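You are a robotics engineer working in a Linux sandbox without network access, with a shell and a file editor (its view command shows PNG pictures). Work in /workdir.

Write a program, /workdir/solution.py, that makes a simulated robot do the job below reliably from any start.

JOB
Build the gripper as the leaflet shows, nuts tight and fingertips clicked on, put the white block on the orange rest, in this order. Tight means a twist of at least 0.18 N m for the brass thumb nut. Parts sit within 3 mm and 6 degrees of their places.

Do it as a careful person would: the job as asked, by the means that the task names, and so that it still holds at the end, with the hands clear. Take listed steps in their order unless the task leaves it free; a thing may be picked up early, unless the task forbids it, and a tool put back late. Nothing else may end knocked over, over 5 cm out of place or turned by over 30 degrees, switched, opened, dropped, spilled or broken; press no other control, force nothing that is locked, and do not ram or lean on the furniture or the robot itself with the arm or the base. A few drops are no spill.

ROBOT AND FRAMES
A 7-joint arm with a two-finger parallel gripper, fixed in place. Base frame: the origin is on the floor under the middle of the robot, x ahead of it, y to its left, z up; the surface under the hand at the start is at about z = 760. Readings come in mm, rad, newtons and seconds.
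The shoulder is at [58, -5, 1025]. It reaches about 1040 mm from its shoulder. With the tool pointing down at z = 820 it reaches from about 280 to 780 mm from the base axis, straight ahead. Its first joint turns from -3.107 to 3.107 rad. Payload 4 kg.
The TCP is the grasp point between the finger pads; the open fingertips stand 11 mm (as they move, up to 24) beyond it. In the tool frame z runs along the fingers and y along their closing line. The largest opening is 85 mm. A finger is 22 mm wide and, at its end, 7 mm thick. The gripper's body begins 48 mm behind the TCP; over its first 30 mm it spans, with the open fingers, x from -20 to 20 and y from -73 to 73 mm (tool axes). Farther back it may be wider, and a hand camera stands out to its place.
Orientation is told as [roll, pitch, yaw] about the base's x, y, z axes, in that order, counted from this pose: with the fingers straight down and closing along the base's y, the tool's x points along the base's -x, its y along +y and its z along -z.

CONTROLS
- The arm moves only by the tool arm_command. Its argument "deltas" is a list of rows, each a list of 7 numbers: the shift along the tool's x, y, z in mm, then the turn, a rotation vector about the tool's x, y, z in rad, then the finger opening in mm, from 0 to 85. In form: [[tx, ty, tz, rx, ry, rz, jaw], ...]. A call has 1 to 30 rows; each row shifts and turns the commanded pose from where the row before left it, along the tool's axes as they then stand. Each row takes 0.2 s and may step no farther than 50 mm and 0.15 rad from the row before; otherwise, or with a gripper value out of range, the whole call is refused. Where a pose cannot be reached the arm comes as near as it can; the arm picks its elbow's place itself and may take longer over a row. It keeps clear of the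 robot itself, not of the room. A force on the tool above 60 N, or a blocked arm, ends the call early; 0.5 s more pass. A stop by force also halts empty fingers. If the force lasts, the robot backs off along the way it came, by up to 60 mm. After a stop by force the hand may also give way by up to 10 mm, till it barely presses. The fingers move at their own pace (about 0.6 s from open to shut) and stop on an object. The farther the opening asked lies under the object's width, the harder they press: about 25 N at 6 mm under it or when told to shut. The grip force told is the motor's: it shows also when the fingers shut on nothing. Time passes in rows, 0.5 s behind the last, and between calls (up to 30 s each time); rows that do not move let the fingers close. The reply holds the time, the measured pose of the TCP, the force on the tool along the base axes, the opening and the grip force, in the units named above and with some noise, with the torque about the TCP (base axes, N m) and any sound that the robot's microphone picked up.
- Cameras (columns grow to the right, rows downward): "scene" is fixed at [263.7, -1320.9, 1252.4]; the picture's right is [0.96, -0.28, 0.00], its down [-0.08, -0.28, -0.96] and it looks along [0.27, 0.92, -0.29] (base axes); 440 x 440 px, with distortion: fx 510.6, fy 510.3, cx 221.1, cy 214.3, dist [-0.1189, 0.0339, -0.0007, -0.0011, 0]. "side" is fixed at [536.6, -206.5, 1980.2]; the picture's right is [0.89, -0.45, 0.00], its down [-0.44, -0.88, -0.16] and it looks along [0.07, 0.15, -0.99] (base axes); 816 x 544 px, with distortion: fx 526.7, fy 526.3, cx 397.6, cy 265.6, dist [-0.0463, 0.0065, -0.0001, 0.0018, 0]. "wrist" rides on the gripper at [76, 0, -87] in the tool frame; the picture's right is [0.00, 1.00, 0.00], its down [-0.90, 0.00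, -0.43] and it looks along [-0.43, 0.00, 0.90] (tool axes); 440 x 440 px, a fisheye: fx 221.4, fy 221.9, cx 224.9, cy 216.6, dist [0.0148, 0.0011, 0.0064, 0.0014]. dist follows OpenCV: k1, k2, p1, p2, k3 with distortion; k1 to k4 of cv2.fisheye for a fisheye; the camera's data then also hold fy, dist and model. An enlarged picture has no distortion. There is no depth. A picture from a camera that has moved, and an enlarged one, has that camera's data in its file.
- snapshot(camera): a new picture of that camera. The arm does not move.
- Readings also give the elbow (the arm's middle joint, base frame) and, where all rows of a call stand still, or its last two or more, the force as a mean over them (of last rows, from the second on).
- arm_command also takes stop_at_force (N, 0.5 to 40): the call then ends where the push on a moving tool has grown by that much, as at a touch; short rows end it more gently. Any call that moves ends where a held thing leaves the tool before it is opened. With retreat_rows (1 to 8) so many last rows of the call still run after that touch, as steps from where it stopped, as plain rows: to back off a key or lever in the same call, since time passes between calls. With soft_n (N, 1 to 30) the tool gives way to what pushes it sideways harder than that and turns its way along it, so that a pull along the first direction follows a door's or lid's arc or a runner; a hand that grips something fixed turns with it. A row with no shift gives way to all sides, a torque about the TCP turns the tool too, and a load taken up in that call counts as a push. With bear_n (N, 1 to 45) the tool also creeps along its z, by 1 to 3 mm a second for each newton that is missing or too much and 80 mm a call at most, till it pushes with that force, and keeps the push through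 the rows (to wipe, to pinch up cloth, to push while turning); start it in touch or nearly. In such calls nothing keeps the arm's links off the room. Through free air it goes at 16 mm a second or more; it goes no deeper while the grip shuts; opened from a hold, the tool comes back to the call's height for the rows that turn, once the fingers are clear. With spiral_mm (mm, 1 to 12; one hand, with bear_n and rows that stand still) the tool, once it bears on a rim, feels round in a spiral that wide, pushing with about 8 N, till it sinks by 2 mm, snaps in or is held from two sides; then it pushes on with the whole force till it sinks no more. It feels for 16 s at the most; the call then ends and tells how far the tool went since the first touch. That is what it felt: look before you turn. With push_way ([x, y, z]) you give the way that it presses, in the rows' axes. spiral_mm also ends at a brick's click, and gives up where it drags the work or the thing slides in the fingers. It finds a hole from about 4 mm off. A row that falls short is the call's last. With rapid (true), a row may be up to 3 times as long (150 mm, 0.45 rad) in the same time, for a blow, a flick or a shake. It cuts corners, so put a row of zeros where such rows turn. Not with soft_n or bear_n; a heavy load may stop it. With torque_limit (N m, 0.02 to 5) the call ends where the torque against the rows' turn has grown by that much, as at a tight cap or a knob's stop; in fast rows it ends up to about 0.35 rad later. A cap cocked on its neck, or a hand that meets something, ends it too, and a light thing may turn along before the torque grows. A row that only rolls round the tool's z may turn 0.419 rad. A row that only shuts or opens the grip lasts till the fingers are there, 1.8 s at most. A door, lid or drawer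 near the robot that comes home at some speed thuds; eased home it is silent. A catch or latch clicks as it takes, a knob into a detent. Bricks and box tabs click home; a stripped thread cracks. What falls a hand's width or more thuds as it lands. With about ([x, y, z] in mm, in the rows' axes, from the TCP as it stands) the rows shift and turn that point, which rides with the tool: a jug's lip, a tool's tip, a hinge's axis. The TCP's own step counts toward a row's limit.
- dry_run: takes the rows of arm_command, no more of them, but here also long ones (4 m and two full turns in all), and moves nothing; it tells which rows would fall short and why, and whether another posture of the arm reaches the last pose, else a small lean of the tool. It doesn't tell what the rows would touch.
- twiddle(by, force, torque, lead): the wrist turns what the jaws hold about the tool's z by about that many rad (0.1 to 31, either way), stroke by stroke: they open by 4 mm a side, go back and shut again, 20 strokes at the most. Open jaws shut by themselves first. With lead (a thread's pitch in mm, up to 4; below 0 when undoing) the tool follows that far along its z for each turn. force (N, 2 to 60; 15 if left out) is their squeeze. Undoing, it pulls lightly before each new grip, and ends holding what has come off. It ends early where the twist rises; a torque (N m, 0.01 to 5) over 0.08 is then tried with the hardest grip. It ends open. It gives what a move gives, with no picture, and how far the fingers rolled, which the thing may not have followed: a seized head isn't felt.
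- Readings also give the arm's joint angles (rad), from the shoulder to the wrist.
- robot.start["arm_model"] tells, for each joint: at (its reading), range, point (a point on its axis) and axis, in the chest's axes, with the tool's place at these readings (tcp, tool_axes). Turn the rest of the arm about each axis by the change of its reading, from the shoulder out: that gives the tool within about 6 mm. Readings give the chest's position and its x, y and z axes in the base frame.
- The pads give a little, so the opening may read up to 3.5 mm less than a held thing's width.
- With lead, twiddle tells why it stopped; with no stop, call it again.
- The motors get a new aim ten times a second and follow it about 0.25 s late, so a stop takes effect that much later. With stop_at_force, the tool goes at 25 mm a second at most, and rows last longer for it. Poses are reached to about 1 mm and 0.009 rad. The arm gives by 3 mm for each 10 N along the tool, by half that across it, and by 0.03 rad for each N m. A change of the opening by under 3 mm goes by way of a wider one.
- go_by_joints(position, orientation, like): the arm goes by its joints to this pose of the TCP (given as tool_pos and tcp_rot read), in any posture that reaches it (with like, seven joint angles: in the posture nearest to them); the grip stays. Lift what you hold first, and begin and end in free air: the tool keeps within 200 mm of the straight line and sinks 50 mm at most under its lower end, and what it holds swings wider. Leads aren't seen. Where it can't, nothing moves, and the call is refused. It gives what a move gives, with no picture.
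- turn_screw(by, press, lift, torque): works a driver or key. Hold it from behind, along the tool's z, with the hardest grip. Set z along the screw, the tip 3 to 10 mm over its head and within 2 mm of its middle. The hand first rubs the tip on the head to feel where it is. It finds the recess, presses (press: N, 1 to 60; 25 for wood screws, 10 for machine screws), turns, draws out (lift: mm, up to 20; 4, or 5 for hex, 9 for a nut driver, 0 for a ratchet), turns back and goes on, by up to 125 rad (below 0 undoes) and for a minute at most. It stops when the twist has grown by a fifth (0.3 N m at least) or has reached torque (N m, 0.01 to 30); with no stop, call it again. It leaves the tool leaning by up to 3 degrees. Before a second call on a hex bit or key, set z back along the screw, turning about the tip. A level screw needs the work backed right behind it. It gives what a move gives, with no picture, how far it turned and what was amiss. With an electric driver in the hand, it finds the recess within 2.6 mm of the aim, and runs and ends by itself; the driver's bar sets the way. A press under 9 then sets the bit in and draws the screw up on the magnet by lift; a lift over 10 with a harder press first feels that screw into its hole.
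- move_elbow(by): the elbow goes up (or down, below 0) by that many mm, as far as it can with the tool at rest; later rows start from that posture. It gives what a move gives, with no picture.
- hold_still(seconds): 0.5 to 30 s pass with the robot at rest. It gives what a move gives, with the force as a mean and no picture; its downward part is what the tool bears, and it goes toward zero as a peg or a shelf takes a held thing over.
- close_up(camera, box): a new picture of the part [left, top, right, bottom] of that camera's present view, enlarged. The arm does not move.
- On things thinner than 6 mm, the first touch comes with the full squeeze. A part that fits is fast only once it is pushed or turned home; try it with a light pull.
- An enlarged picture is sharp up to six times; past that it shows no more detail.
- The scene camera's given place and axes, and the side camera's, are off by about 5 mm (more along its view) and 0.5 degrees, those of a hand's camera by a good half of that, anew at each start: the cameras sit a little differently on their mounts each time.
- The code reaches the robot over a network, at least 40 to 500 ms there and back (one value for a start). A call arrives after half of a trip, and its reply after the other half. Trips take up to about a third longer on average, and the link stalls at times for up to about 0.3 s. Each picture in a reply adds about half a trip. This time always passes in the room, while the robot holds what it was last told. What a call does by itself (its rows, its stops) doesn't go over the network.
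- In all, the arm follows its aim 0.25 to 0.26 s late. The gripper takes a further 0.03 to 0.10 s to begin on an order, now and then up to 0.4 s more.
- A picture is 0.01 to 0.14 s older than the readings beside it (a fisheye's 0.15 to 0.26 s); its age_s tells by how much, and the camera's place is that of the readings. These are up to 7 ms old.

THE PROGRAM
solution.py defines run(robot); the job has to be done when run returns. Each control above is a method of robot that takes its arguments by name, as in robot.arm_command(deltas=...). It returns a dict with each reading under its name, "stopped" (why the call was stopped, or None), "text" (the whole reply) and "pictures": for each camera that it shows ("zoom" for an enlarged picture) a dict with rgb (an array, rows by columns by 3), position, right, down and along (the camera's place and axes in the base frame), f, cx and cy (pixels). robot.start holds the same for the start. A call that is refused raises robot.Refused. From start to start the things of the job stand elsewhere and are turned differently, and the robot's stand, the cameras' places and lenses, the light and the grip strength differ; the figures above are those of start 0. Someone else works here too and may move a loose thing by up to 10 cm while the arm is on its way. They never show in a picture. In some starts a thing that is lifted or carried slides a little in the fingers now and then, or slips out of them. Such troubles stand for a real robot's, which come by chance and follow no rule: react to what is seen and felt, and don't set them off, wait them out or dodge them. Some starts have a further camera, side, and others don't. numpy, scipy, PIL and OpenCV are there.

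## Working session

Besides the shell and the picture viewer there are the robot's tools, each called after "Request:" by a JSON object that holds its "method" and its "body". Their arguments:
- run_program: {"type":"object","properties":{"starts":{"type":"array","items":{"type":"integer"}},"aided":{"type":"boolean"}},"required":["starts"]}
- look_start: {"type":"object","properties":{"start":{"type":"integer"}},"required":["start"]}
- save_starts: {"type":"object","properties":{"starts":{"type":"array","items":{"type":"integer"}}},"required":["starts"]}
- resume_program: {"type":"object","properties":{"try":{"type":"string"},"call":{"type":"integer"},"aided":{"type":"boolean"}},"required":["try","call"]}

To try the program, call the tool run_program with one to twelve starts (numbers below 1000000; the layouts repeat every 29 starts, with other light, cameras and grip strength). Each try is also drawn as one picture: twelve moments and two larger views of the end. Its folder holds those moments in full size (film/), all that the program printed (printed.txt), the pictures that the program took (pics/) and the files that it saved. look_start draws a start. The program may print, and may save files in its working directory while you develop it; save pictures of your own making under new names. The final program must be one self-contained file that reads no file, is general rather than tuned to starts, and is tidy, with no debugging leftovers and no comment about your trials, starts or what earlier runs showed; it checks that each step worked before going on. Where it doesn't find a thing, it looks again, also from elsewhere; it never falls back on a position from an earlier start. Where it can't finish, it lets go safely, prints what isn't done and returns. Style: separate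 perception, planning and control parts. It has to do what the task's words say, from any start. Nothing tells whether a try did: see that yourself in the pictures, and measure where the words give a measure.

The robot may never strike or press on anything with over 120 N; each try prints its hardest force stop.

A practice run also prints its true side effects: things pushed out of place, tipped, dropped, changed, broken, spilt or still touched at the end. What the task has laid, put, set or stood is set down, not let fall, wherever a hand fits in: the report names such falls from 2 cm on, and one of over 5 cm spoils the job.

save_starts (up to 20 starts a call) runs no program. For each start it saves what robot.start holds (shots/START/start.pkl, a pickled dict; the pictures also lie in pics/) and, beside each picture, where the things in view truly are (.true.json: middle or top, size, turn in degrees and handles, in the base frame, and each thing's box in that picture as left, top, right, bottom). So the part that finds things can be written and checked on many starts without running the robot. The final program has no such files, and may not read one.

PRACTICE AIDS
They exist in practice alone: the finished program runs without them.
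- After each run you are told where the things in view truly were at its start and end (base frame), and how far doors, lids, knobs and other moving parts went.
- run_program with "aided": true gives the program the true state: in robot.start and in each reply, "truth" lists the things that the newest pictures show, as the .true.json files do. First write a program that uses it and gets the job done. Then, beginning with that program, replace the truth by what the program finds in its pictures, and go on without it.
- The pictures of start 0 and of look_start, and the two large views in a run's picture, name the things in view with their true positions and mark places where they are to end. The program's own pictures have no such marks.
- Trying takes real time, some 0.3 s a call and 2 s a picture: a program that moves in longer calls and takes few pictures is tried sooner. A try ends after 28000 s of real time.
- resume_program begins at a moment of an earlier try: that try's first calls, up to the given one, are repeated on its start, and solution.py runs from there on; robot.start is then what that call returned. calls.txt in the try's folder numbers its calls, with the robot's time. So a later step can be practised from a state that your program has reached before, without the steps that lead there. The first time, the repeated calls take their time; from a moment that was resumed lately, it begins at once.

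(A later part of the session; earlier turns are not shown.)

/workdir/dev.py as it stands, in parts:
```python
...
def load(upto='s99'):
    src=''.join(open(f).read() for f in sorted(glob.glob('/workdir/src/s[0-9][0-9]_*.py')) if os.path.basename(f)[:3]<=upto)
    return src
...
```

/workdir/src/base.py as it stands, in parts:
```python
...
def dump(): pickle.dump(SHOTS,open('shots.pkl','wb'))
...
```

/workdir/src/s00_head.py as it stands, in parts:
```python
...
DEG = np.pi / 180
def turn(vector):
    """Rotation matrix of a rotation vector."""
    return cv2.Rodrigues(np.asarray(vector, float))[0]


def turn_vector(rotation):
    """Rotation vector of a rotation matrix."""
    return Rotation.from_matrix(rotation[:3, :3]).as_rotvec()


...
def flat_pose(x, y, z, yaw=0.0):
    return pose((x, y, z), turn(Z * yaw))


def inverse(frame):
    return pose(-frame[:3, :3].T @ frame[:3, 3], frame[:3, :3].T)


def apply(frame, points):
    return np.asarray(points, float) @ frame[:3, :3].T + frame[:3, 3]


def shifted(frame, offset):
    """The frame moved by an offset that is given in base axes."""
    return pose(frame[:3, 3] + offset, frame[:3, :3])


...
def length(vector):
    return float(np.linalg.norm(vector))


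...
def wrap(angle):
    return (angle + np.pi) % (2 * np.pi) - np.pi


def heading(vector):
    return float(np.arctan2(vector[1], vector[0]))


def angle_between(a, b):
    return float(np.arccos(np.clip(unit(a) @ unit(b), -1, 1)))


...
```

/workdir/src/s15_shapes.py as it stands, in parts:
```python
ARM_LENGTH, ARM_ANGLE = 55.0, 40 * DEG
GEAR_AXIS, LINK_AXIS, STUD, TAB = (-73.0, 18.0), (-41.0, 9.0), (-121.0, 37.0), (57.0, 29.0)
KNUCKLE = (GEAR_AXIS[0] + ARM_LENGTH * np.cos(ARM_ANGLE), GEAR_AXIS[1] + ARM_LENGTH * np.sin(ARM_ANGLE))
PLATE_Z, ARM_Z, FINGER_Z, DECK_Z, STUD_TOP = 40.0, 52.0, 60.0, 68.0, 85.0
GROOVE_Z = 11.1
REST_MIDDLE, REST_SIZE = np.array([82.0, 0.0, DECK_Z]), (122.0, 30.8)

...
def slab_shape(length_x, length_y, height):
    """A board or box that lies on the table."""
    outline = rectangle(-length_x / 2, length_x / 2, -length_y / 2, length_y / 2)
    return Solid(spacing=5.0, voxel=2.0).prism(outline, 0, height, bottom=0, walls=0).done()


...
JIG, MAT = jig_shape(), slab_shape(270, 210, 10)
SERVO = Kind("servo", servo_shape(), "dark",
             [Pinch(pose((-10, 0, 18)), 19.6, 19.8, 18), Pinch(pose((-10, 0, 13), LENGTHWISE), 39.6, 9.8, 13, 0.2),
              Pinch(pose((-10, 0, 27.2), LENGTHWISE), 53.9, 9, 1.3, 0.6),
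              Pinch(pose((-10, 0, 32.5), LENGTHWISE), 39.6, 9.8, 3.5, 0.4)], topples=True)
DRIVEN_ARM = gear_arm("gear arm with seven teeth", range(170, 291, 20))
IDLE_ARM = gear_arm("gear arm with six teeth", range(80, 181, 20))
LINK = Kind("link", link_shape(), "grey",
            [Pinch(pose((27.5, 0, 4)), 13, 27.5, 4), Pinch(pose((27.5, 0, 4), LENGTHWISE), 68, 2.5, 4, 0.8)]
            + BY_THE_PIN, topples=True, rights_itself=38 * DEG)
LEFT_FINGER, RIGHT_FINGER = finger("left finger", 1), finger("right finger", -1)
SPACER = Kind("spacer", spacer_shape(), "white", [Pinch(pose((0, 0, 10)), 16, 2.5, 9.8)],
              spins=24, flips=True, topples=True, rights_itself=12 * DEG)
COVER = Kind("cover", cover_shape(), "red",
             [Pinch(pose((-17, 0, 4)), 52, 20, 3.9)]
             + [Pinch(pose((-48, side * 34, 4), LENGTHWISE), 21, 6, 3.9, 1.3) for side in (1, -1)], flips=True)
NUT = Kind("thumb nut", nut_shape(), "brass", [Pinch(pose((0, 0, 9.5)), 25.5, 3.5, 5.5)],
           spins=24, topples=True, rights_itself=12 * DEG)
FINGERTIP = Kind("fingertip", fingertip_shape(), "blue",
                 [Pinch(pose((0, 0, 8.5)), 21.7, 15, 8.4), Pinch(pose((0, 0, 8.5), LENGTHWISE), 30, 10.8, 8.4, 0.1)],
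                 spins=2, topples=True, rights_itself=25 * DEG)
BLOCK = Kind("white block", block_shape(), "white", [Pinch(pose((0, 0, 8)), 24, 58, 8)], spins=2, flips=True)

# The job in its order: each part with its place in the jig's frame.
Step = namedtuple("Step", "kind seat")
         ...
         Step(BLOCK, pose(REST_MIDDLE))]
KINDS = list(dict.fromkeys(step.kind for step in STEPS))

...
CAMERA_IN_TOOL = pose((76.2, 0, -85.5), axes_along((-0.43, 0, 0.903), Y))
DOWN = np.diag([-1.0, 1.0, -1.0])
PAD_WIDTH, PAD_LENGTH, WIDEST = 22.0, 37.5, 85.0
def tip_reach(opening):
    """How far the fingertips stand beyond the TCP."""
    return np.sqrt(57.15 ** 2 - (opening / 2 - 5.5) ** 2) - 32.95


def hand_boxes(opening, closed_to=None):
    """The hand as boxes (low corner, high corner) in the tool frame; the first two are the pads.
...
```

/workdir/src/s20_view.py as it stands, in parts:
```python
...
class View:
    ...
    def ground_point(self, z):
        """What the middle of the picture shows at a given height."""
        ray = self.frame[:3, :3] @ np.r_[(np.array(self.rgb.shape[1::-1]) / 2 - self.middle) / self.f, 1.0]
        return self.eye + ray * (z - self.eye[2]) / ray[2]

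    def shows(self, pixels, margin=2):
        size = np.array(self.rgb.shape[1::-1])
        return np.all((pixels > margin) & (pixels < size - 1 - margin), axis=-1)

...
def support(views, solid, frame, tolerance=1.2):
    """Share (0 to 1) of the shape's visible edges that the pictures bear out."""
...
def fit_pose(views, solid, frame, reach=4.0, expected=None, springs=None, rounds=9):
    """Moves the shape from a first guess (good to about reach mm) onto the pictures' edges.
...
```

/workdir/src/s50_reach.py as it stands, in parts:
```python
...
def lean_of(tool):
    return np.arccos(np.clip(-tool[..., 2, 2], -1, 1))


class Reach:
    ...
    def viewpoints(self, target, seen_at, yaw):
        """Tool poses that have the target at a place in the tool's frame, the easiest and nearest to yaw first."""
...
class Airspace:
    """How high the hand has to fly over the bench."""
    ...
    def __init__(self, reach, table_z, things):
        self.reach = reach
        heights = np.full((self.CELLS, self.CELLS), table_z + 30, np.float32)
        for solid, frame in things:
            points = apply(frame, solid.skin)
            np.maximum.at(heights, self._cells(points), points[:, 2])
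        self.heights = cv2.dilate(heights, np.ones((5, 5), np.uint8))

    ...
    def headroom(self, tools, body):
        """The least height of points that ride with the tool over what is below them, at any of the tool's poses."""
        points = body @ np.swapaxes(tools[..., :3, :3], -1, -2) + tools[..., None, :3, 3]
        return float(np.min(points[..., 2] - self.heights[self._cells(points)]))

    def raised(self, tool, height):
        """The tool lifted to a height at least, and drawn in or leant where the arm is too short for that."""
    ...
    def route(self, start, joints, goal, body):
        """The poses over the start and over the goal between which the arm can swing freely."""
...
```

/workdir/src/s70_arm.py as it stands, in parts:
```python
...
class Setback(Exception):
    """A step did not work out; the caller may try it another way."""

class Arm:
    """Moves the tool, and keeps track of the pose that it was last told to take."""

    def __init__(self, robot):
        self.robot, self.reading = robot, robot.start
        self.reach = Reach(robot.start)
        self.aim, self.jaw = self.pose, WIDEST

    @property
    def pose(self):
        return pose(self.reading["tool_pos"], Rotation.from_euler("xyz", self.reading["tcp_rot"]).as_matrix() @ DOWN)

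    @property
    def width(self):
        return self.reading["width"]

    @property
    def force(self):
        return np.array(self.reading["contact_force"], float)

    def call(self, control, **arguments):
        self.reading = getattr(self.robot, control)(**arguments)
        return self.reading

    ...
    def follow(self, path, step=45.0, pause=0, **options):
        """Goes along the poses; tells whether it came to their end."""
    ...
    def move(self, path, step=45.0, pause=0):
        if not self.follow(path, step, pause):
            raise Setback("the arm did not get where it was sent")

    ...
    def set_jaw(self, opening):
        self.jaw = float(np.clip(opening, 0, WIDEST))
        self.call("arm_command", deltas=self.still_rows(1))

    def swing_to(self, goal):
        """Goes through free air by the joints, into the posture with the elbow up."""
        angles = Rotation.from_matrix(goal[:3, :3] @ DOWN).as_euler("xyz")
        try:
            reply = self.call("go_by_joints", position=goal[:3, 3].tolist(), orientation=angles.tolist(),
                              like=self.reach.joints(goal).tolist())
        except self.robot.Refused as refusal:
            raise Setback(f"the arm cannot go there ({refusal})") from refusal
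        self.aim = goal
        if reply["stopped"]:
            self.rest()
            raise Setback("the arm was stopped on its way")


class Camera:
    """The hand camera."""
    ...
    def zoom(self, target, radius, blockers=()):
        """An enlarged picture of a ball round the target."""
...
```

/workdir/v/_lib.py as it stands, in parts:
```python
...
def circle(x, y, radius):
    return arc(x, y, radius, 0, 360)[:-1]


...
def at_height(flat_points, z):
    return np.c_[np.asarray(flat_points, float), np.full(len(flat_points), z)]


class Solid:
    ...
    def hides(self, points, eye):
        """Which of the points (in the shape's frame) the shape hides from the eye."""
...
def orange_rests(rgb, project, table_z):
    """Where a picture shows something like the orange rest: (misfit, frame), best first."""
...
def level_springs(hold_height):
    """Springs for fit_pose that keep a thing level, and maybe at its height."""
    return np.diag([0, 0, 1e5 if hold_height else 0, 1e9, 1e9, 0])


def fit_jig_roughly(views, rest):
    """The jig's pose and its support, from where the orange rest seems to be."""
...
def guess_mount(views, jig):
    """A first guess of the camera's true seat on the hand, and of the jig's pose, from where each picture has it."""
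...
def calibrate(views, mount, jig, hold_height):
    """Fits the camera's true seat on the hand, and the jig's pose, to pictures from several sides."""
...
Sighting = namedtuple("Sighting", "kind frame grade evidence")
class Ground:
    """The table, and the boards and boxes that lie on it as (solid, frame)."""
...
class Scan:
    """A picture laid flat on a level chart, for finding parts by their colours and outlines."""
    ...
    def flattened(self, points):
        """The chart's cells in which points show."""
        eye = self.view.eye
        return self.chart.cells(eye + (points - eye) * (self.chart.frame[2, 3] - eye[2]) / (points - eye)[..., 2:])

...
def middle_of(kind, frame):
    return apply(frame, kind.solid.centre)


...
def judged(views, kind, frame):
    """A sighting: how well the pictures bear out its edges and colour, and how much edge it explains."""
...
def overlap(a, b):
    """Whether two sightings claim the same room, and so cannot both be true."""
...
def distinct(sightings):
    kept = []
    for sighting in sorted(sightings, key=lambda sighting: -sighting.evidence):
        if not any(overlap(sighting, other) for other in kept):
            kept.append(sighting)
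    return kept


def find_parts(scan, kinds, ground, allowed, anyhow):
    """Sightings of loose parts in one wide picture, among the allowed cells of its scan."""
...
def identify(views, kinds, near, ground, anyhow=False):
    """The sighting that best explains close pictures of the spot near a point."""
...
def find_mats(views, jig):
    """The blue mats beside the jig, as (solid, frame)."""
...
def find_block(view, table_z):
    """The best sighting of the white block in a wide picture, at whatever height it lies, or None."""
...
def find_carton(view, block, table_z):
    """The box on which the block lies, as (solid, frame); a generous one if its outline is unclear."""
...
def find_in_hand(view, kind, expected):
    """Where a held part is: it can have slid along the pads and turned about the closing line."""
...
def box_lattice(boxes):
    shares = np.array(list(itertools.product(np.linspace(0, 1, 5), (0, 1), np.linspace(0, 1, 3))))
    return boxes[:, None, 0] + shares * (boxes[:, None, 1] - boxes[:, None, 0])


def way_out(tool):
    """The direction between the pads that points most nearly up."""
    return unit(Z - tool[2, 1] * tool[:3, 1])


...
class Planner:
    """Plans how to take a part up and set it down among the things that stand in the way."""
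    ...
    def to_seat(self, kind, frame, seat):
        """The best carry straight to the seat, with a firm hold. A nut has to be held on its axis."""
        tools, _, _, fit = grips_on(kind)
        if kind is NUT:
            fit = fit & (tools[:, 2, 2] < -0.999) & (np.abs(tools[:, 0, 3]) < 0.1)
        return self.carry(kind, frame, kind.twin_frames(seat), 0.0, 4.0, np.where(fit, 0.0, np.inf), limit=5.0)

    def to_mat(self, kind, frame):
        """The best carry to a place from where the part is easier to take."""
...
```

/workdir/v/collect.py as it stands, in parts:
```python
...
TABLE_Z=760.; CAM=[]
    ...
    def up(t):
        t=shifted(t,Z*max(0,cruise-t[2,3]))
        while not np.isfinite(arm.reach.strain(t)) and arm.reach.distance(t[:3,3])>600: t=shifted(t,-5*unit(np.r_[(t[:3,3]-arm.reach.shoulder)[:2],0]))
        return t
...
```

```bash
cd /workdir && python - <<'EOF'
import re
p='src/s15_shapes.py'; s=open(p).read()
a=s.index('# The job in its order'); b=s.index('KINDS = list(')
s=s[:a]+'''# The job in its order: each part with its place in the jig's frame, and how far it slides down between guides.
Step = namedtuple("Step", "kind seat travel")
STEPS = [Step(SERVO, flat_pose(*GEAR_AXIS, 14), 26),
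         Step(DRIVEN_ARM, flat_pose(*GEAR_AXIS, ARM_Z, ARM_ANGLE), 8),
         Step(IDLE_ARM, flat_pose(GEAR_AXIS[0], -GEAR_AXIS[1], ARM_Z, -ARM_ANGLE), 13),
         *(Step(LINK, flat_pose(LINK_AXIS[0], side * LINK_AXIS[1], ARM_Z, side * ARM_ANGLE), 13) for side in (1, -1)),
         Step(LEFT_FINGER, flat_pose(*KNUCKLE, FINGER_Z), 13),
         Step(RIGHT_FINGER, flat_pose(KNUCKLE[0], -KNUCKLE[1], FINGER_Z), 13),
         *(Step(SPACER, flat_pose(STUD[0], side * STUD[1], PLATE_Z), 45) for side in (1, -1)),
         Step(COVER, flat_pose(GEAR_AXIS[0], 0, FINGER_Z), 25),
         *(Step(NUT, flat_pose(STUD[0], side * STUD[1], DECK_Z), 17) for side in (1, -1)),
         *(Step(FINGERTIP, flat_pose(TAB[0], side * TAB[1], DECK_Z), 9) for side in (1, -1)),
         Step(BLOCK, pose(REST_MIDDLE), 17)]
'''+s[b:]
s=s.replace("GROOVE_Z = 11.1\n","TABLE_Z, GROOVE_Z = 760.0, 11.1\n")
open(p,'w').write(s)
p='src/s50_reach.py'; s=open(p).read()
s=s.replace("table_z + 30, np.float32","table_z + 55, np.float32")
open(p,'w').write(s)
EOF
cat > src/s40_state.py <<'EOF'


class Bench:
    """What is known of the work place: the jig, what is seated on it, and the loose parts as last seen."""

    def __init__(self):
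        self.ground, self.jig = Ground(TABLE_Z), None
        self.seated, self.glimpsed, self.examined = [], [], []

    def assembly(self):
        """The jig and the seated parts, as (solid, frame)."""
        return ([] if self.jig is None else [(JIG, self.jig)]) + [(part.kind.solid, part.frame) for part in self.seated]

    def things(self, but=None):
        loose = [(part.kind.solid, part.frame) for part in self.glimpsed + self.examined if part is not but]
        return self.assembly() + loose

    def cartons(self):
        return [(solid, frame) for solid, frame in self.ground.slabs if solid is not MAT]

    def unseated_kinds(self):
        return list(dict.fromkeys(step.kind for step in STEPS[len(self.seated):]))

    def forget(self, part):
        self.glimpsed = [other for other in self.glimpsed if other is not part]
        self.examined = [other for other in self.examined if other is not part]

    def note_glimpses(self, sightings):
        self.glimpsed = [sighting for sighting in distinct(self.glimpsed + sightings)
                         if not any(overlap(sighting, other) for other in self.examined)]

    def note_examined(self, part):
        for other in self.glimpsed + self.examined:
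            if overlap(part, other):
                self.forget(other)
        self.examined.append(part)

    def neighbours(self, part, within):
        """The parts next to one that have only been glimpsed."""
        tree = cKDTree(apply(part.frame, part.kind.solid.corners)[:, :2])
        return [other for other in self.glimpsed
                if tree.query(apply(other.frame, other.kind.solid.skin)[::10, :2])[0].min() < within]

    def open_ground(self, scan):
        """The cells of a scan in which neither the jig nor a carton shows."""
        mask = np.ones(scan.known.shape, np.uint8)
        for solid, frame in self.assembly() + self.cartons():
            cells = scan.flattened(apply(frame, solid.corners))
            cv2.fillConvexPoly(mask, cv2.convexHull(np.clip(cells, -3000, 3000).astype(np.int32)), 0)
        return mask > 0
EOF
cat > src/s75_scout.py <<'EOF'


class Pilot:
    """Flies the hand over the bench."""

    def __init__(self, arm, bench):
        self.arm, self.bench = arm, bench

    def airspace(self):
        return Airspace(self.arm.reach, self.bench.ground.table_z, self.bench.things() + self.bench.cartons())

    def body(self, load=None):
        """Points of the hand, and of what it holds, in the tool's frame."""
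        hand = [box_lattice(hand_boxes(opening)).reshape(-1, 3) for opening in (self.arm.jaw, self.arm.width)]
        return np.vstack(hand + ([] if load is None else [apply(load.in_tool, load.kind.solid.corners)]))

    def go(self, goal, load=None):
        arm = self.arm
        first, last = self.airspace().route(arm.aim, arm.joints, goal, self.body(load))
        if not np.allclose(first, arm.aim):
            arm.move([first])
        arm.swing_to(last)
        arm.move([goal], pause=1)

    def go_to_see(self, target, seen_at, yaw):
        """Brings the hand to where it has a point at a given place before it, with nothing in between."""
        airspace, body = self.airspace(), self.body()
        screens = self.bench.assembly() + self.bench.cartons()
        ring = target + at_height(circle(0, 0, 12), 8)

        def hidden_share(tool):
            eye = apply(tool, CAMERA_IN_TOOL[:3, 3])
            return max((solid.hides(apply(inverse(frame), ring), apply(inverse(frame), eye)).mean()
                        for solid, frame in screens), default=0.0)

        for farther in (0, 25, 60):
            tools = [tool for tool in self.arm.reach.viewpoints(target, seen_at + farther * Z, yaw)[:120]
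                     if airspace.headroom(tool, body) > 8]
            for tool in sorted(tools[:40], key=lambda tool: round(3 * hidden_share(tool)))[:9:4]:
                try:
                    return self.go(tool)
                except Unreachable:
                    continue
        raise Setback("there is no place to look from")


class Scout:
    """Takes the pictures, and keeps what is known of the bench up to date."""

    FAR, NEAR = (60, 0, 290), ((90, -45, 105), (15, 45, 90))
    TILES = ((-160, -90), (-480, -90), (-480, 150), (-160, 150), (160, 150), (480, 150), (480, -90), (160, -90))
    # Looks at the jig: the point in its frame, where that is before the hand, the hand's turn, the picture's radius.
    JIG_LOOKS = (((-60, 0, 50), (90, 0, 110), -100, 110), ((-60, 0, 50), (0, 0, 85), -100, 80),
                 ((50, 0, 60), (10, 0, 100), 0, 100), ((50, 0, 60), (100, 0, 90), 100, 100),
                 ((-60, 0, 50), (0, 0, 85), 100, 80))

    def __init__(self, pilot):
        self.pilot, self.arm, self.bench = pilot, pilot.arm, pilot.bench
        self.camera, self.last_seen = Camera(self.arm), None

    def picture(self, target, radius):
        return self.camera.zoom(target, radius, self.bench.assembly() + self.bench.cartons())

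    def look(self, target, seen_at, yaw, radius):
        self.pilot.go_to_see(target, np.array(seen_at, float), yaw)
        return self.picture(target, radius)

    def places_for_jig(self):
        """Where the first pictures show something like the orange rest, then places all round the front."""
        rests = [entry for picture in self.arm.robot.start["pictures"].values()
                 for entry in orange_rests(picture["rgb"], partial(lens_pixels, picture), TABLE_Z)]
        for _, frame in sorted(rests, key=lambda entry: entry[0])[:4]:
            yield frame[:3, 3]
        for azimuth in (0, 30, -30, 60, -60):
            yield np.r_[(self.arm.reach.shoulder + turn(Z * azimuth * DEG) @ X * 460)[:2], TABLE_Z + DECK_Z]

    def find_jig(self):
        for place in self.places_for_jig():
            view = self.look(place, (40, 0, 250), self.arm.reach.easy_yaw(place), 200)
            for _, rest in orange_rests(view.rgb, view.project, TABLE_Z)[:2]:
                grade, jig = fit_jig_roughly([view], rest)
                if grade > 0.25 and self.measure_jig(jig):
                    return
        raise Setback("the jig was not found")

    def measure_jig(self, jig):
        """Measures the jig's pose and the camera's mount; tells whether the jig is really there."""
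        views, easy_yaw = [], self.arm.reach.easy_yaw(jig[:3, 3])
        for point, seen_at, spin, radius in self.JIG_LOOKS:
            self.pilot.go_to_see(apply(jig, point), np.array(seen_at, float), easy_yaw + spin * DEG)
            views.append(self.picture(apply(jig, point), radius))
        mount, jig = calibrate(views, *guess_mount(views, jig), hold_height=False)
        if support(views, JIG, jig) < 0.4:
            return False
        self.bench.jig = jig
        jig[2, 3] = self.bench.ground.table_z = self.felt_height(apply(jig, REST_MIDDLE)) - DECK_Z
        self.camera.mount, self.bench.jig = calibrate(views, mount, jig, hold_height=True)
        return True

    def felt_height(self, point):
        """The height of a surface near a point, by a light touch with the shut fingers."""
        self.arm.set_jaw(0)
        above = pose(point + Z * (tip_reach(0) + 7), turn(Z * self.arm.reach.easy_yaw(point)) @ DOWN)
        self.pilot.go(above)
        missed = self.arm.follow([shifted(above, -14 * Z)], step=1.0, stop_at_force=3)
        height = point[2] if missed else self.arm.pose[2, 3] - tip_reach(0)
        self.arm.move([shifted(above, 20 * Z)])
        return height

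    def overview(self, place):
        self.arm.jaw = WIDEST
        return self.look(place, self.FAR, heading(self.bench.jig[:3, 1]) + np.pi, 195)

    def glimpse(self, views, kinds, anyhow):
        for view in views:
            scan = Scan(view, view.ground_point(self.bench.ground.table_z + 12), 250)
            self.bench.note_glimpses(find_parts(scan, kinds, self.bench.ground, self.bench.open_ground(scan), anyhow))

    def survey(self, anyhow=False):
        """Looks over the whole work area."""
        bench = self.bench
        views = [self.overview(apply(bench.jig, (x, y, 0))) for x, y in self.TILES]
        if not any(solid is MAT for solid, _ in bench.ground.slabs):
            bench.ground.slabs += find_mats(views, bench.jig)
        if not any(part.kind is BLOCK for part in bench.examined):
            self.seek_block(views)
        bench.glimpsed = []
        self.glimpse(views, [kind for kind in bench.unseated_kinds() if anyhow or kind is not BLOCK], anyhow)

    def seek_block(self, views):
        """Follows up what looks like the white block in wide pictures, and notes the box that it lies on."""
        ground, found = self.bench.ground, []
        glimpses = [sighting for sighting in (find_block(view, ground.table_z) for view in views) if sighting]
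        for glimpse in sorted(distinct(glimpses), key=lambda sighting: -sighting.grade)[:3]:
            middle = middle_of(BLOCK, glimpse.frame)
            yaw = self.arm.reach.easy_yaw(middle)
            wide = self.look(middle, (70, -50, 190), yaw, 150)
            glimpse = find_block(wide, ground.table_z)
            if glimpse:
                pair = [wide, self.look(middle_of(BLOCK, glimpse.frame), (0, 50, 120), yaw, 85)]
                frame = fit_pose(pair, BLOCK.solid, glimpse.frame, 8, springs=level_springs(False), rounds=14)
                found.append((judged(pair, BLOCK, frame), wide))
                if found[-1][0].grade > 0.7:
                    break
        if found:
            block, wide = max(found, key=lambda entry: entry[0].grade)
            if block.grade > 0.5:
                self.bench.note_examined(block)
                if block.frame[2, 3] > ground.table_z + 20 and not self.bench.cartons():
                    ground.slabs.append(find_carton(wide, block.frame, ground.table_z))

    def examine(self, glimpse, anyhow=False):
        """Looks closely at a glimpsed part, from two sides."""
        kinds = [kind for kind in self.bench.unseated_kinds()
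                 if kind is glimpse.kind or kind.colour == glimpse.kind.colour == "grey"]
        middle, radius = middle_of(glimpse.kind, glimpse.frame), max(kind.solid.radius for kind in kinds) + 20
        yaw = self.arm.reach.easy_yaw(middle)
        yaw += wrap(2 * (heading(glimpse.frame[:3, 0]) - yaw)) / 2 * (glimpse.kind.colour == "grey")
        self.arm.jaw = WIDEST
        try:
            views = [self.look(middle, seen_at, yaw, radius) for seen_at in self.NEAR]
        finally:
            self.bench.forget(glimpse)
        part = identify(views, kinds, middle, self.bench.ground, anyhow)
        if part.grade > 0.38:
            self.bench.note_examined(part)
        else:
            self.last_seen = middle if glimpse.grade > 0.45 else self.last_seen

    def searches(self, kind):
        """Ever wider ways of looking for a part; yields whether it may lie any way up."""
        yield False
        if self.last_seen is not None:
            place, self.last_seen = self.last_seen, None
            self.glimpse([self.overview(np.r_[place[:2], self.bench.ground.table_z])], [kind], False)
            yield False
        for anyhow in (False, True):
            self.survey(anyhow)
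            yield anyhow

    def locate(self, kind):
        """A loose part of a kind, seen closely enough to take it, with its neighbours seen closely too."""
        bench = self.bench
        for anyhow in self.searches(kind):
            while not any(part.kind is kind for part in bench.examined):
                leads = [glimpse for glimpse in bench.glimpsed
                         if glimpse.kind is kind or glimpse.kind.colour == kind.colour == "grey"]
                if not leads:
                    break
                self.examine(max(leads, key=lambda lead: lead.grade + (lead.kind is kind)), anyhow)
            for part in sorted(bench.examined, key=lambda part: -part.grade):
                if part.kind is kind:
                    for neighbour in bench.neighbours(part, 35):
                        if any(neighbour is glimpse for glimpse in bench.glimpsed):
                            self.examine(neighbour, anyhow)
                    if any(part is other for other in bench.examined):
                        return part
        raise Setback(f"no {kind.name} was found")

    def confirm(self, part):
        """How a part's pose has to be corrected, by a picture from where the hand now is."""
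        middle = middle_of(part.kind, part.frame)
        view = self.picture(middle, part.kind.solid.radius + 12)
        springs = np.diag([3, 3, 300] + [3e6, 3e6, 1e3])
        seen = judged([view], part.kind, fit_pose([view], part.kind.solid, part.frame, 2.5, springs=springs))
        if seen.grade < 0.3 or length(middle_of(part.kind, seen.frame) - middle) > 3:
            self.bench.forget(part)
            self.last_seen = middle
            raise Setback(f"the {part.kind.name} is no longer where it was")
        return seen.frame @ inverse(part.frame)

    def inspect(self, kind, seat):
        """The sighting of a part that should lie on its seat."""
        view = self.picture(middle_of(kind, seat), kind.solid.radius + 15)
        return judged([view], kind, fit_pose([view], kind.solid, seat, 2.5, springs=level_springs(True)))
EOF
cat > src/s80_build.py <<'EOF'


Load = namedtuple("Load", "kind in_tool width opening")


class Builder:
    """Takes the parts and fits them, one by one."""

    ATTEMPTS, APPROACH = 9, 30.0

    def __init__(self, robot):
        self.arm, self.bench = Arm(robot), Bench()
        self.pilot = Pilot(self.arm, self.bench)
        self.scout = Scout(self.pilot)
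        self.load, self.failed_tools = None, []

    def prepare(self):
        self.scout.find_jig()
        self.scout.survey()

    def build(self):
        while len(self.bench.seated) < len(STEPS):
            self.complete(STEPS[len(self.bench.seated)])

    def complete(self, step):
        self.failed_tools, moves = [], 0
        for _ in range(self.ATTEMPTS):
            try:
                part = self.scout.locate(step.kind)
                planner = Planner(self.arm.reach, self.bench.ground, self.bench.things(but=part), self.failed_tools)
                seat = self.seat_for(step)
                carry = planner.to_seat(part.kind, part.frame, seat)
                detour = planner.to_mat(part.kind, part.frame) if carry is None or carry.cost > 2.2 + moves else None
                if detour and (carry is None or detour.cost < carry.cost + 0.5):
                    moves += 1
                    self.take(part, detour)
                    self.lay_down(detour.end.frame)
                elif carry:
                    self.take(part, carry)
                    self.fit(step, carry.end.frame, seat)
                    return
                else:
                    self.bench.forget(part)
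                    raise Setback(f"the {step.kind.name} cannot be taken as it lies")
            except Setback as setback:
                print(f"{step.kind.name}: {setback}")
                self.empty_hand()
        raise Setback(f"the {step.kind.name} could not be fitted")

    def seat_for(self, step):
        """The step's seat. A fingertip's follows its finger, which has some play."""
        seat = self.bench.jig @ step.seat
        if step.kind is FINGERTIP:
            kind = LEFT_FINGER if step.seat[1, 3] > 0 else RIGHT_FINGER
            number = [earlier.kind for earlier in STEPS].index(kind)
            seat = self.bench.seated[number].frame @ inverse(STEPS[number].seat) @ step.seat
        return seat

    def take(self, part, carry):
        arm, grip = self.arm, carry.grip
        tool = carry.start.frame @ grip.tool
        arm.jaw = carry.start.opening
        self.pilot.go(shifted(tool, self.APPROACH * way_out(tool)))
        tool = self.scout.confirm(part) @ tool
        above = shifted(tool, self.APPROACH * way_out(tool))
        if not arm.follow([above, tool], step=2.5, stop_at_force=4):
            self.failed_tools.append(tool)
            arm.move([above])
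            self.doubt(part)
            raise Setback("the fingers met something on their way down")
        arm.set_jaw(max(grip.width - 9, 0.5))
        if not -4 < arm.width - grip.width < 1.5:
            self.failed_tools.append(tool)
            arm.set_jaw(max(carry.start.opening, arm.width + 5))
            arm.move([above])
            self.doubt(part)
            raise Setback("the fingers did not close on it")
        self.bench.forget(part)
        self.load = Load(part.kind, inverse(grip.tool), grip.width, carry.end.opening)
        arm.move([shifted(tool, 4 * Z)], step=2)
        arm.move([shifted(tool, self.APPROACH * Z)], step=15)
        self.check_hold()

    def doubt(self, part):
        self.bench.forget(part)
        self.bench.note_glimpses([part])

    def check_hold(self):
        if self.arm.width < self.load.width - 4.5:
            self.scout.last_seen, self.load = self.arm.pose[:3, 3], None
            raise Setback("it slipped out of the fingers")

    def hover(self, goal, height):
        """Brings the held part over a goal, and looks how it sits in the hand; gives the tool's pose at the goal."""
        self.pilot.go(shifted(goal @ inverse(self.load.in_tool), height * Z), self.load)
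        self.check_hold()
        kind, expected = self.load.kind, self.arm.pose @ self.load.in_tool
        view = self.scout.picture(middle_of(kind, expected), kind.solid.radius + 10)
        held = find_in_hand(view, kind, view.tool @ self.load.in_tool)
        self.load = self.load._replace(in_tool=inverse(view.tool) @ held.frame)
        return goal @ inverse(self.load.in_tool)

    def held_pose(self):
        return self.arm.pose @ self.load.in_tool

    def release(self):
        arm, load, self.load = self.arm, self.load, None
        arm.set_jaw(load.opening)
        tool = arm.aim
        arm.move([shifted(tool, self.APPROACH * way_out(tool))], step=10)

    def lay_down(self, goal):
        kind = self.load.kind
        tool = self.hover(goal, 15)
        self.arm.follow([shifted(tool, 15 * Z), shifted(tool, -3 * Z)], step=1.2, stop_at_force=2)
        frame = self.held_pose()
        self.release()
        self.bench.note_glimpses([Sighting(kind, frame, 1.0, 1e3)])

    def fit(self, step, goal, seat):
        arm, height = self.arm, step.travel + 8
        tool = self.hover(goal, height)
        arm.move([shifted(tool, (step.travel + 3) * Z)], step=4, pause=1)
        arm.follow([shifted(tool, -1.5 * Z)], step=1.2, stop_at_force=5)
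        if step.kind is NUT:
            self.tighten(goal)
        elif step.kind is FINGERTIP:
            self.click_on(goal)
        self.release()
        arm.jaw = max(arm.jaw, 60)
        arm.move([shifted(arm.aim, 15 * Z)], pause=3)
        self.bench.seated.append(self.scout.inspect(step.kind, seat))

    def tighten(self, goal):
        for _ in range(5):
            reply = self.arm.call("twiddle", by=31, force=15, torque=0.25, lead=1.0)
            if reply["stopped"]:
                break
        self.arm.jaw = self.load.opening
        self.arm.rest()

    def click_on(self, goal):
        self.arm.follow([shifted(goal @ inverse(self.load.in_tool), -12 * Z)], step=1.0, stop_at_force=25)

    def empty_hand(self):
        if self.load:
            self.release()
EOF
cat > src/s90_run.py <<'EOF'


def run(robot):
    builder = Builder(robot)
    try:
        builder.prepare()
        builder.build()
    except Setback as setback:
        print(f"Stopped: {setback}")
    builder.arm.move([builder.pilot.airspace().raised(builder.arm.aim, 1000)])
EOF
python - <<'EOF'
p='/workdir/src/s70_arm.py'; s=open(p).read()
s=s.replace('''class Arm:
''','''class Unreachable(Setback):
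    """The arm refused to go to a pose, and has not moved."""


class Arm:
''')
s=s.replace('raise Setback(f"the arm cannot go there','raise Unreachable(f"the arm cannot go there')
s=s.replace('''    @property
    def force(self):''','''    @property
    def joints(self):
        return np.array(self.reading["joint angles"], float)

    @property
    def force(self):''')
open(p,'w').write(s)
EOF
cat > v/log.py <<'EOF'

# ---- dev wrapper: logging, checkpoints, resume
import builtins,traceback
LOG=open('log.txt','w'); np.set_printoptions(precision=1,suppress=True,linewidth=220,sign=' ')
def log(*a): LOG.write(' '.join(map(str,a))+'\n'); LOG.flush()
def print(*a): log('!!',*a); builtins.print(*a)
KN={k.name:k for k in KINDS}
TN={'servo':'gripper servo','gear arm with seven teeth':'gear arm','gear arm with six teeth':'gear arm','link':'finger link','left finger':'gripper finger','right finger':'gripper finger','spacer':'nylon spacer','cover':'gear cover','thumb nut':'brass thumb nut','fingertip':'fingertip','white block':'white block'}
G=dict(n=0,truth=[],views=0,b=None)
os.makedirs('vw',exist_ok=True)
def sh(k): return k.name.replace('gear arm with ','').replace(' teeth','')
def terr(kind,frame):
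    c=[t for t in G['truth'] or [] if t['name']==TN[kind.name]]
    if not c: return ''
    t=min(c,key=lambda t:length(middle_of(kind,frame)-t['centre']))
    return 'err%s tilt%s'%(middle_of(kind,frame)-t['centre'],t.get('tilt'))
def sg(s): return '%s g%.2f %s t%.0f %s'%(sh(s.kind),s.grade,middle_of(s.kind,s.frame).round(),angle_between(s.frame[:3,2],Z)/DEG,terr(s.kind,s.frame))
def diff(a,b,kind=None):
    p=kind.solid.centre if kind else np.zeros(3)
    return 'd%s r%s'%(a[:3,:3].T@(apply(b,p)-apply(a,p)),turn_vector(a[:3,:3].T@b[:3,:3])/DEG)
class Proxy:
    def __init__(s,r): s.r=r; s.start=r.start; s.Refused=r.Refused
    def __getattr__(s,name):
        f=getattr(s.r,name)
        def g(**k):
            G['n']+=1
            try: r=f(**k)
            except s.Refused as e: log('   #%d refused'%G['n'],name,e); raise
            if isinstance(r,dict):
                if r.get('truth') and name=='close_up': G['truth']=r['truth']
                opts={a:b for a,b in k.items() if a not in('deltas','position','orientation','like','box','camera')}
                extra={a:b for a,b in r.items() if a not in STD}
                if name!='close_up' and (r.get('stopped') or extra or (opts and name!='hold_still')):
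                    log('   #%d'%G['n'],name[:7],opts,'z%.1f'%r['tool_pos'][2],'F',np.array(r['contact_force']),'Tz %.2f'%r['torque'][2],'w%.1f g%.0f'%(r['width'],r['grip_force']),(r.get('stopped') or '')[:110],extra or '')
            return r
        return g
STD={'clock','tool_pos','tcp_rot','contact_force','torque','width','grip_force','joint angles','elbow','chest position','chest axes','stopped','text','pictures','truth'}
def hook(obj,name,after):
    f=obj[name] if isinstance(obj,dict) else getattr(obj,name)
    def g(*a,**k):
        t0=time.process_time(); r=f(*a,**k); G['dt']=time.process_time()-t0; after(r,*a,**k); return r
    obj.__setitem__(name,g) if isinstance(obj,dict) else setattr(obj,name,g)
def _zoom(v,cam,*a,**k):
    G['views']+=1; v.n=G['views']; b=G['b']
    pickle.dump(dict(jpg=cv2.imencode('.png',v.rgb)[1],f=v.f,cx=v.middle[0],cy=v.middle[1],told=v.told,mount=cam.mount,tool=v.tool,width=cam.arm.width,truth=G['truth'],state=state(b),call=G['n']),open('vw/%d.pkl'%v.n,'wb'))
def state(b):
    e=lambda l:[(s.kind.name,)+tuple(s[1:]) for s in l]
    return dict(jig=b.bench.jig,tz=b.bench.ground.table_z,slabs=[(None if s is MAT else s.high,f) for s,f in b.bench.ground.slabs],seated=e(b.bench.seated),glimpsed=e(b.bench.glimpsed),examined=e(b.bench.examined),load=b.load and e([b.load])[0],aim=b.arm.aim,jaw=b.arm.jaw,mount=b.scout.camera.mount,seats=b.scout.camera._seats[-60:],n=G['n'])
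def restore(b,S):
    d=lambda l:[Sighting(KN[s[0]],*s[1:]) for s in l]
    B=b.bench; B.jig=S['jig']; B.ground.table_z=S['tz']; B.ground.slabs=[(MAT if h is None else slab_shape(2*h[0],2*h[1],h[2]),f) for h,f in S['slabs']]
    B.seated,B.glimpsed,B.examined=d(S['seated']),d(S['glimpsed']),d(S['examined']); b.arm.aim=S['aim']; b.arm.jaw=S['jaw']; b.scout.camera.mount=S['mount']; b.scout.camera._seats=S['seats']; G['n']=S['n']
hook(Camera,'zoom',_zoom)
g_=globals()
hook(g_,'calibrate',lambda r,v,*a,**k:log('cal',r[1][:3,3],'%.2f'%(heading(r[1][:3,0])/DEG),r[0][:3,3],[round(float(support([x],JIG,r[1])),2) for x in v]))
hook(g_,'identify',lambda r,v,*a,**k:log('  id v%d'%v[0].n,sg(r),'%.0fs'%G['dt']))
hook(g_,'find_in_hand',lambda r,v,k,e:log('  hand v%d g%.2f'%(v.n,r.grade),'d',v.tool[:3,:3].T@(middle_of(k,r.frame)-middle_of(k,e)),'r',v.tool[:3,:3].T@turn_vector(r.frame[:3,:3]@e[:3,:3].T)/DEG,terr(k,r.frame),'aim',diff(G['b'].arm.aim,v.tool)))
hook(Scout,'survey',lambda r,s,*a,**k:log('survey v%d'%G['views'],'; '.join('%s %.2f'%(sh(x.kind),x.grade) for x in s.bench.glimpsed+s.bench.examined),[2*c[0].high for c in s.bench.cartons()]))
hook(Scout,'confirm',lambda r,s,p:log('  confirm v%d'%G['views'],diff(p.frame,r@p.frame,p.kind),terr(p.kind,r@p.frame)))
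hook(Scout,'inspect',lambda r,s,k,seat:log('  inspect v%d g%.2f'%(G['views'],r.grade),diff(seat,r.frame,k),terr(k,seat)))
def _cy(cy): return 'None' if not cy else '%.1f(g%.1f s%.1f e%.1f) w%.0f o%.0f/%.0f lean %.0f/%.0f %.0fs'%(cy.cost,cy.grip.cost,cy.start.cost,cy.end.cost,cy.grip.width,cy.start.opening,cy.end.opening,lean_of(cy.start.frame@cy.grip.tool)/DEG,lean_of(cy.end.frame@cy.grip.tool)/DEG,G['dt'])
hook(Planner,'to_seat',lambda r,*a:log('  to_seat',_cy(r)))
hook(Planner,'to_mat',lambda r,*a:log('  to_mat',_cy(r)))
hook(Builder,'take',lambda r,b,p,c:log('  took w%.1f g%.0f'%(b.arm.width,b.arm.reading['grip_force'])))
_complete=Builder.complete
def complete(b,step):
    k=len(b.bench.seated); S=state(b); S['start']=G['start']; S['pos']=b.arm.reading['tool_pos']; S['clock']=b.arm.reading['clock']
    pickle.dump(S,open('state%d.pkl'%k,'wb')); log('STEP',k,sh(step.kind),'call',G['n'],'clock %.0f real %.0f cpu %.0f'%(b.arm.reading['clock'],time.time()-G['t0'],time.process_time()))
    if k>=G.get('stop',99): raise Setback('dev stop')
    return _complete(b,step)
Builder.complete=complete
_release=Builder.release
def release(b):
    if b.load and len(b.bench.seated)<len(STEPS):
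        log('  release h%.1f'%(b.held_pose()[2,3]-(b.bench.jig@STEPS[len(b.bench.seated)].seat)[2,3]),'F',b.arm.force)
    return _release(b)
Builder.release=release
_init,_prepare,_run=Builder.__init__,Builder.prepare,run
def init(b,robot): _init(b,robot); G['b']=b
def prepare(b): restore(b,G['S']) if 'S' in G else _prepare(b)
Builder.__init__,Builder.prepare=init,prepare
def run(robot):
    G['t0']=time.time(); P=Proxy(robot)
    if 'arm_model' not in robot.start:
        c=[(abs(S['clock']-robot.start['clock'])+length(np.subtract(S['pos'],robot.start['tool_pos'])),f) for f in __import__('glob').glob('/workdir/runs/*/state*.pkl') for S in [pickle.load(open(f,'rb'))]]
        d,f=min(c); G['S']=pickle.load(open(f,'rb')); log('resume',f,d); P.start=dict(G['S']['start'],**{k:v for k,v in robot.start.items() if k!='pictures'})
    G['start']={k:v for k,v in P.start.items() if k!='truth'}; G['start']['pictures']={'wrist':P.start['pictures']['wrist']}
    try: _run(P)
    except Exception: log(traceback.format_exc()); raise
    log('END call',G['n'],'clock %.0f real %.0f cpu %.0f'%(G['b'].arm.reading['clock'],time.time()-G['t0'],time.process_time()))
EOF
./mk v/log.py
```

```text
2169 solution.py
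```

Request:
{"method": "run_program", "body": {"starts": [27], "aided": true}}

```text
start 27: the program crashed; ended at 402 s after 184 calls; force stops 0; side effects: none; picture: runs/016_start27/film.png
truly, at the start (base frame, mm): gripper jig middle [474.0, 195.0, 802.0], turned -91.0 degrees; gripper servo middle [482.0, 605.0, 793.0], turned -172.0 degrees; gear arm middle [518.0, 463.0, 780.0], turned -136.0 degrees; finger link middle [302.0, 420.0, 770.0], turned 68.0 degrees; gripper finger middle [505.0, -40.0, 778.0], turned 115.0 degrees; nylon spacer middle [520.0, -310.0, 770.0], turned -114.0 degrees; gear arm middle [540.0, 553.0, 780.0], turned -4.0 degrees; finger link middle [384.0, 549.0, 780.0], turned 179.0 degrees; gripper finger middle [433.0, -45.0, 778.0], turned -88.0 degrees; nylon spacer middle [302.0, -178.0, 770.0], turned 96.0 degrees; gear cover middle [392.0, -168.0, 774.0], turned 92.0 degrees; fingertip middle [378.0, -281.0, 769.0], turned 105.0 degrees; brass thumb nut middle [508.0, 377.0, 777.0], turned 166.0 degrees; fingertip middle [324.0, 186.0, 769.0], turned -179.0 degrees; brass thumb nut middle [294.0, 317.0, 767.0], turned 40.0 degrees; white block middle [741.0, 344.0, 883.0]
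truly, at the end (base frame, mm): gripper jig middle [474.0, 195.0, 802.0], turned -91.0 degrees; gripper servo middle [494.0, 278.0, 797.0], turned -92.0 degrees; gear arm middle [505.0, 250.0, 822.0], turned -51.0 degrees; finger link middle [501.0, 214.0, 823.0], turned -51.0 degrees; gripper finger middle [505.0, -40.0, 778.0], turned 115.0 degrees; nylon spacer middle [520.0, -310.0, 770.0], turned -114.0 degrees; gear arm middle [445.0, 251.0, 823.0], turned -131.0 degrees; finger link middle [448.0, 215.0, 823.0], turned -131.0 degrees; gripper finger middle [433.0, -45.0, 778.0], turned -88.0 degrees; nylon spacer middle [302.0, -178.0, 770.0], turned 96.0 degrees; gear cover middle [392.0, -168.0, 774.0], turned 92.0 degrees; fingertip middle [378.0, -281.0, 769.0], turned 105.0 degrees; brass thumb nut middle [508.0, 377.0, 777.0], turned 166.0 degrees; fingertip middle [324.0, 186.0, 769.0], turned -179.0 degrees; brass thumb nut middle [294.0, 317.0, 767.0], turned 40.0 degrees; white block middle [741.0, 344.0, 883.0]
Traceback (most recent call last):
  File "solution.py", line 2167, in run
    try: _run(P)
         ~~~~^^^
  File "solution.py", line 2056, in run
    builder.build()
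    ~~~~~~~~~~~~~^^
  File "solution.py", line 1925, in build
    self.complete(STEPS[len(self.bench.seated)])
    ~~~~~~~~~~~~~^^^^^^^^^^^^^^^^^^^^^^^^^^^^^^^
  File "solution.py", line 2149, in complete
    return _complete(b,step)
  File "solution.py", line 1931, in complete
    part = self.scout.locate(step.kind)
  File "solution.py", line 1882, in locate
    self.examine(neighbour, anyhow)
    ~~~~~~~~~~~~^^^^^^^^^^^^^^^^^^^
  File "solution.py", line 1843, in examine
    middle, radius = middle_of(glimpse.kind, glimpse.frame), max(kind.solid.radius for kind in kinds) + 20
                                                             ~~~^^^^^^^^^^^^^^^^^^^^^^^^^^^^^^^^^^^^^
ValueError: max() iterable argument is empty
```

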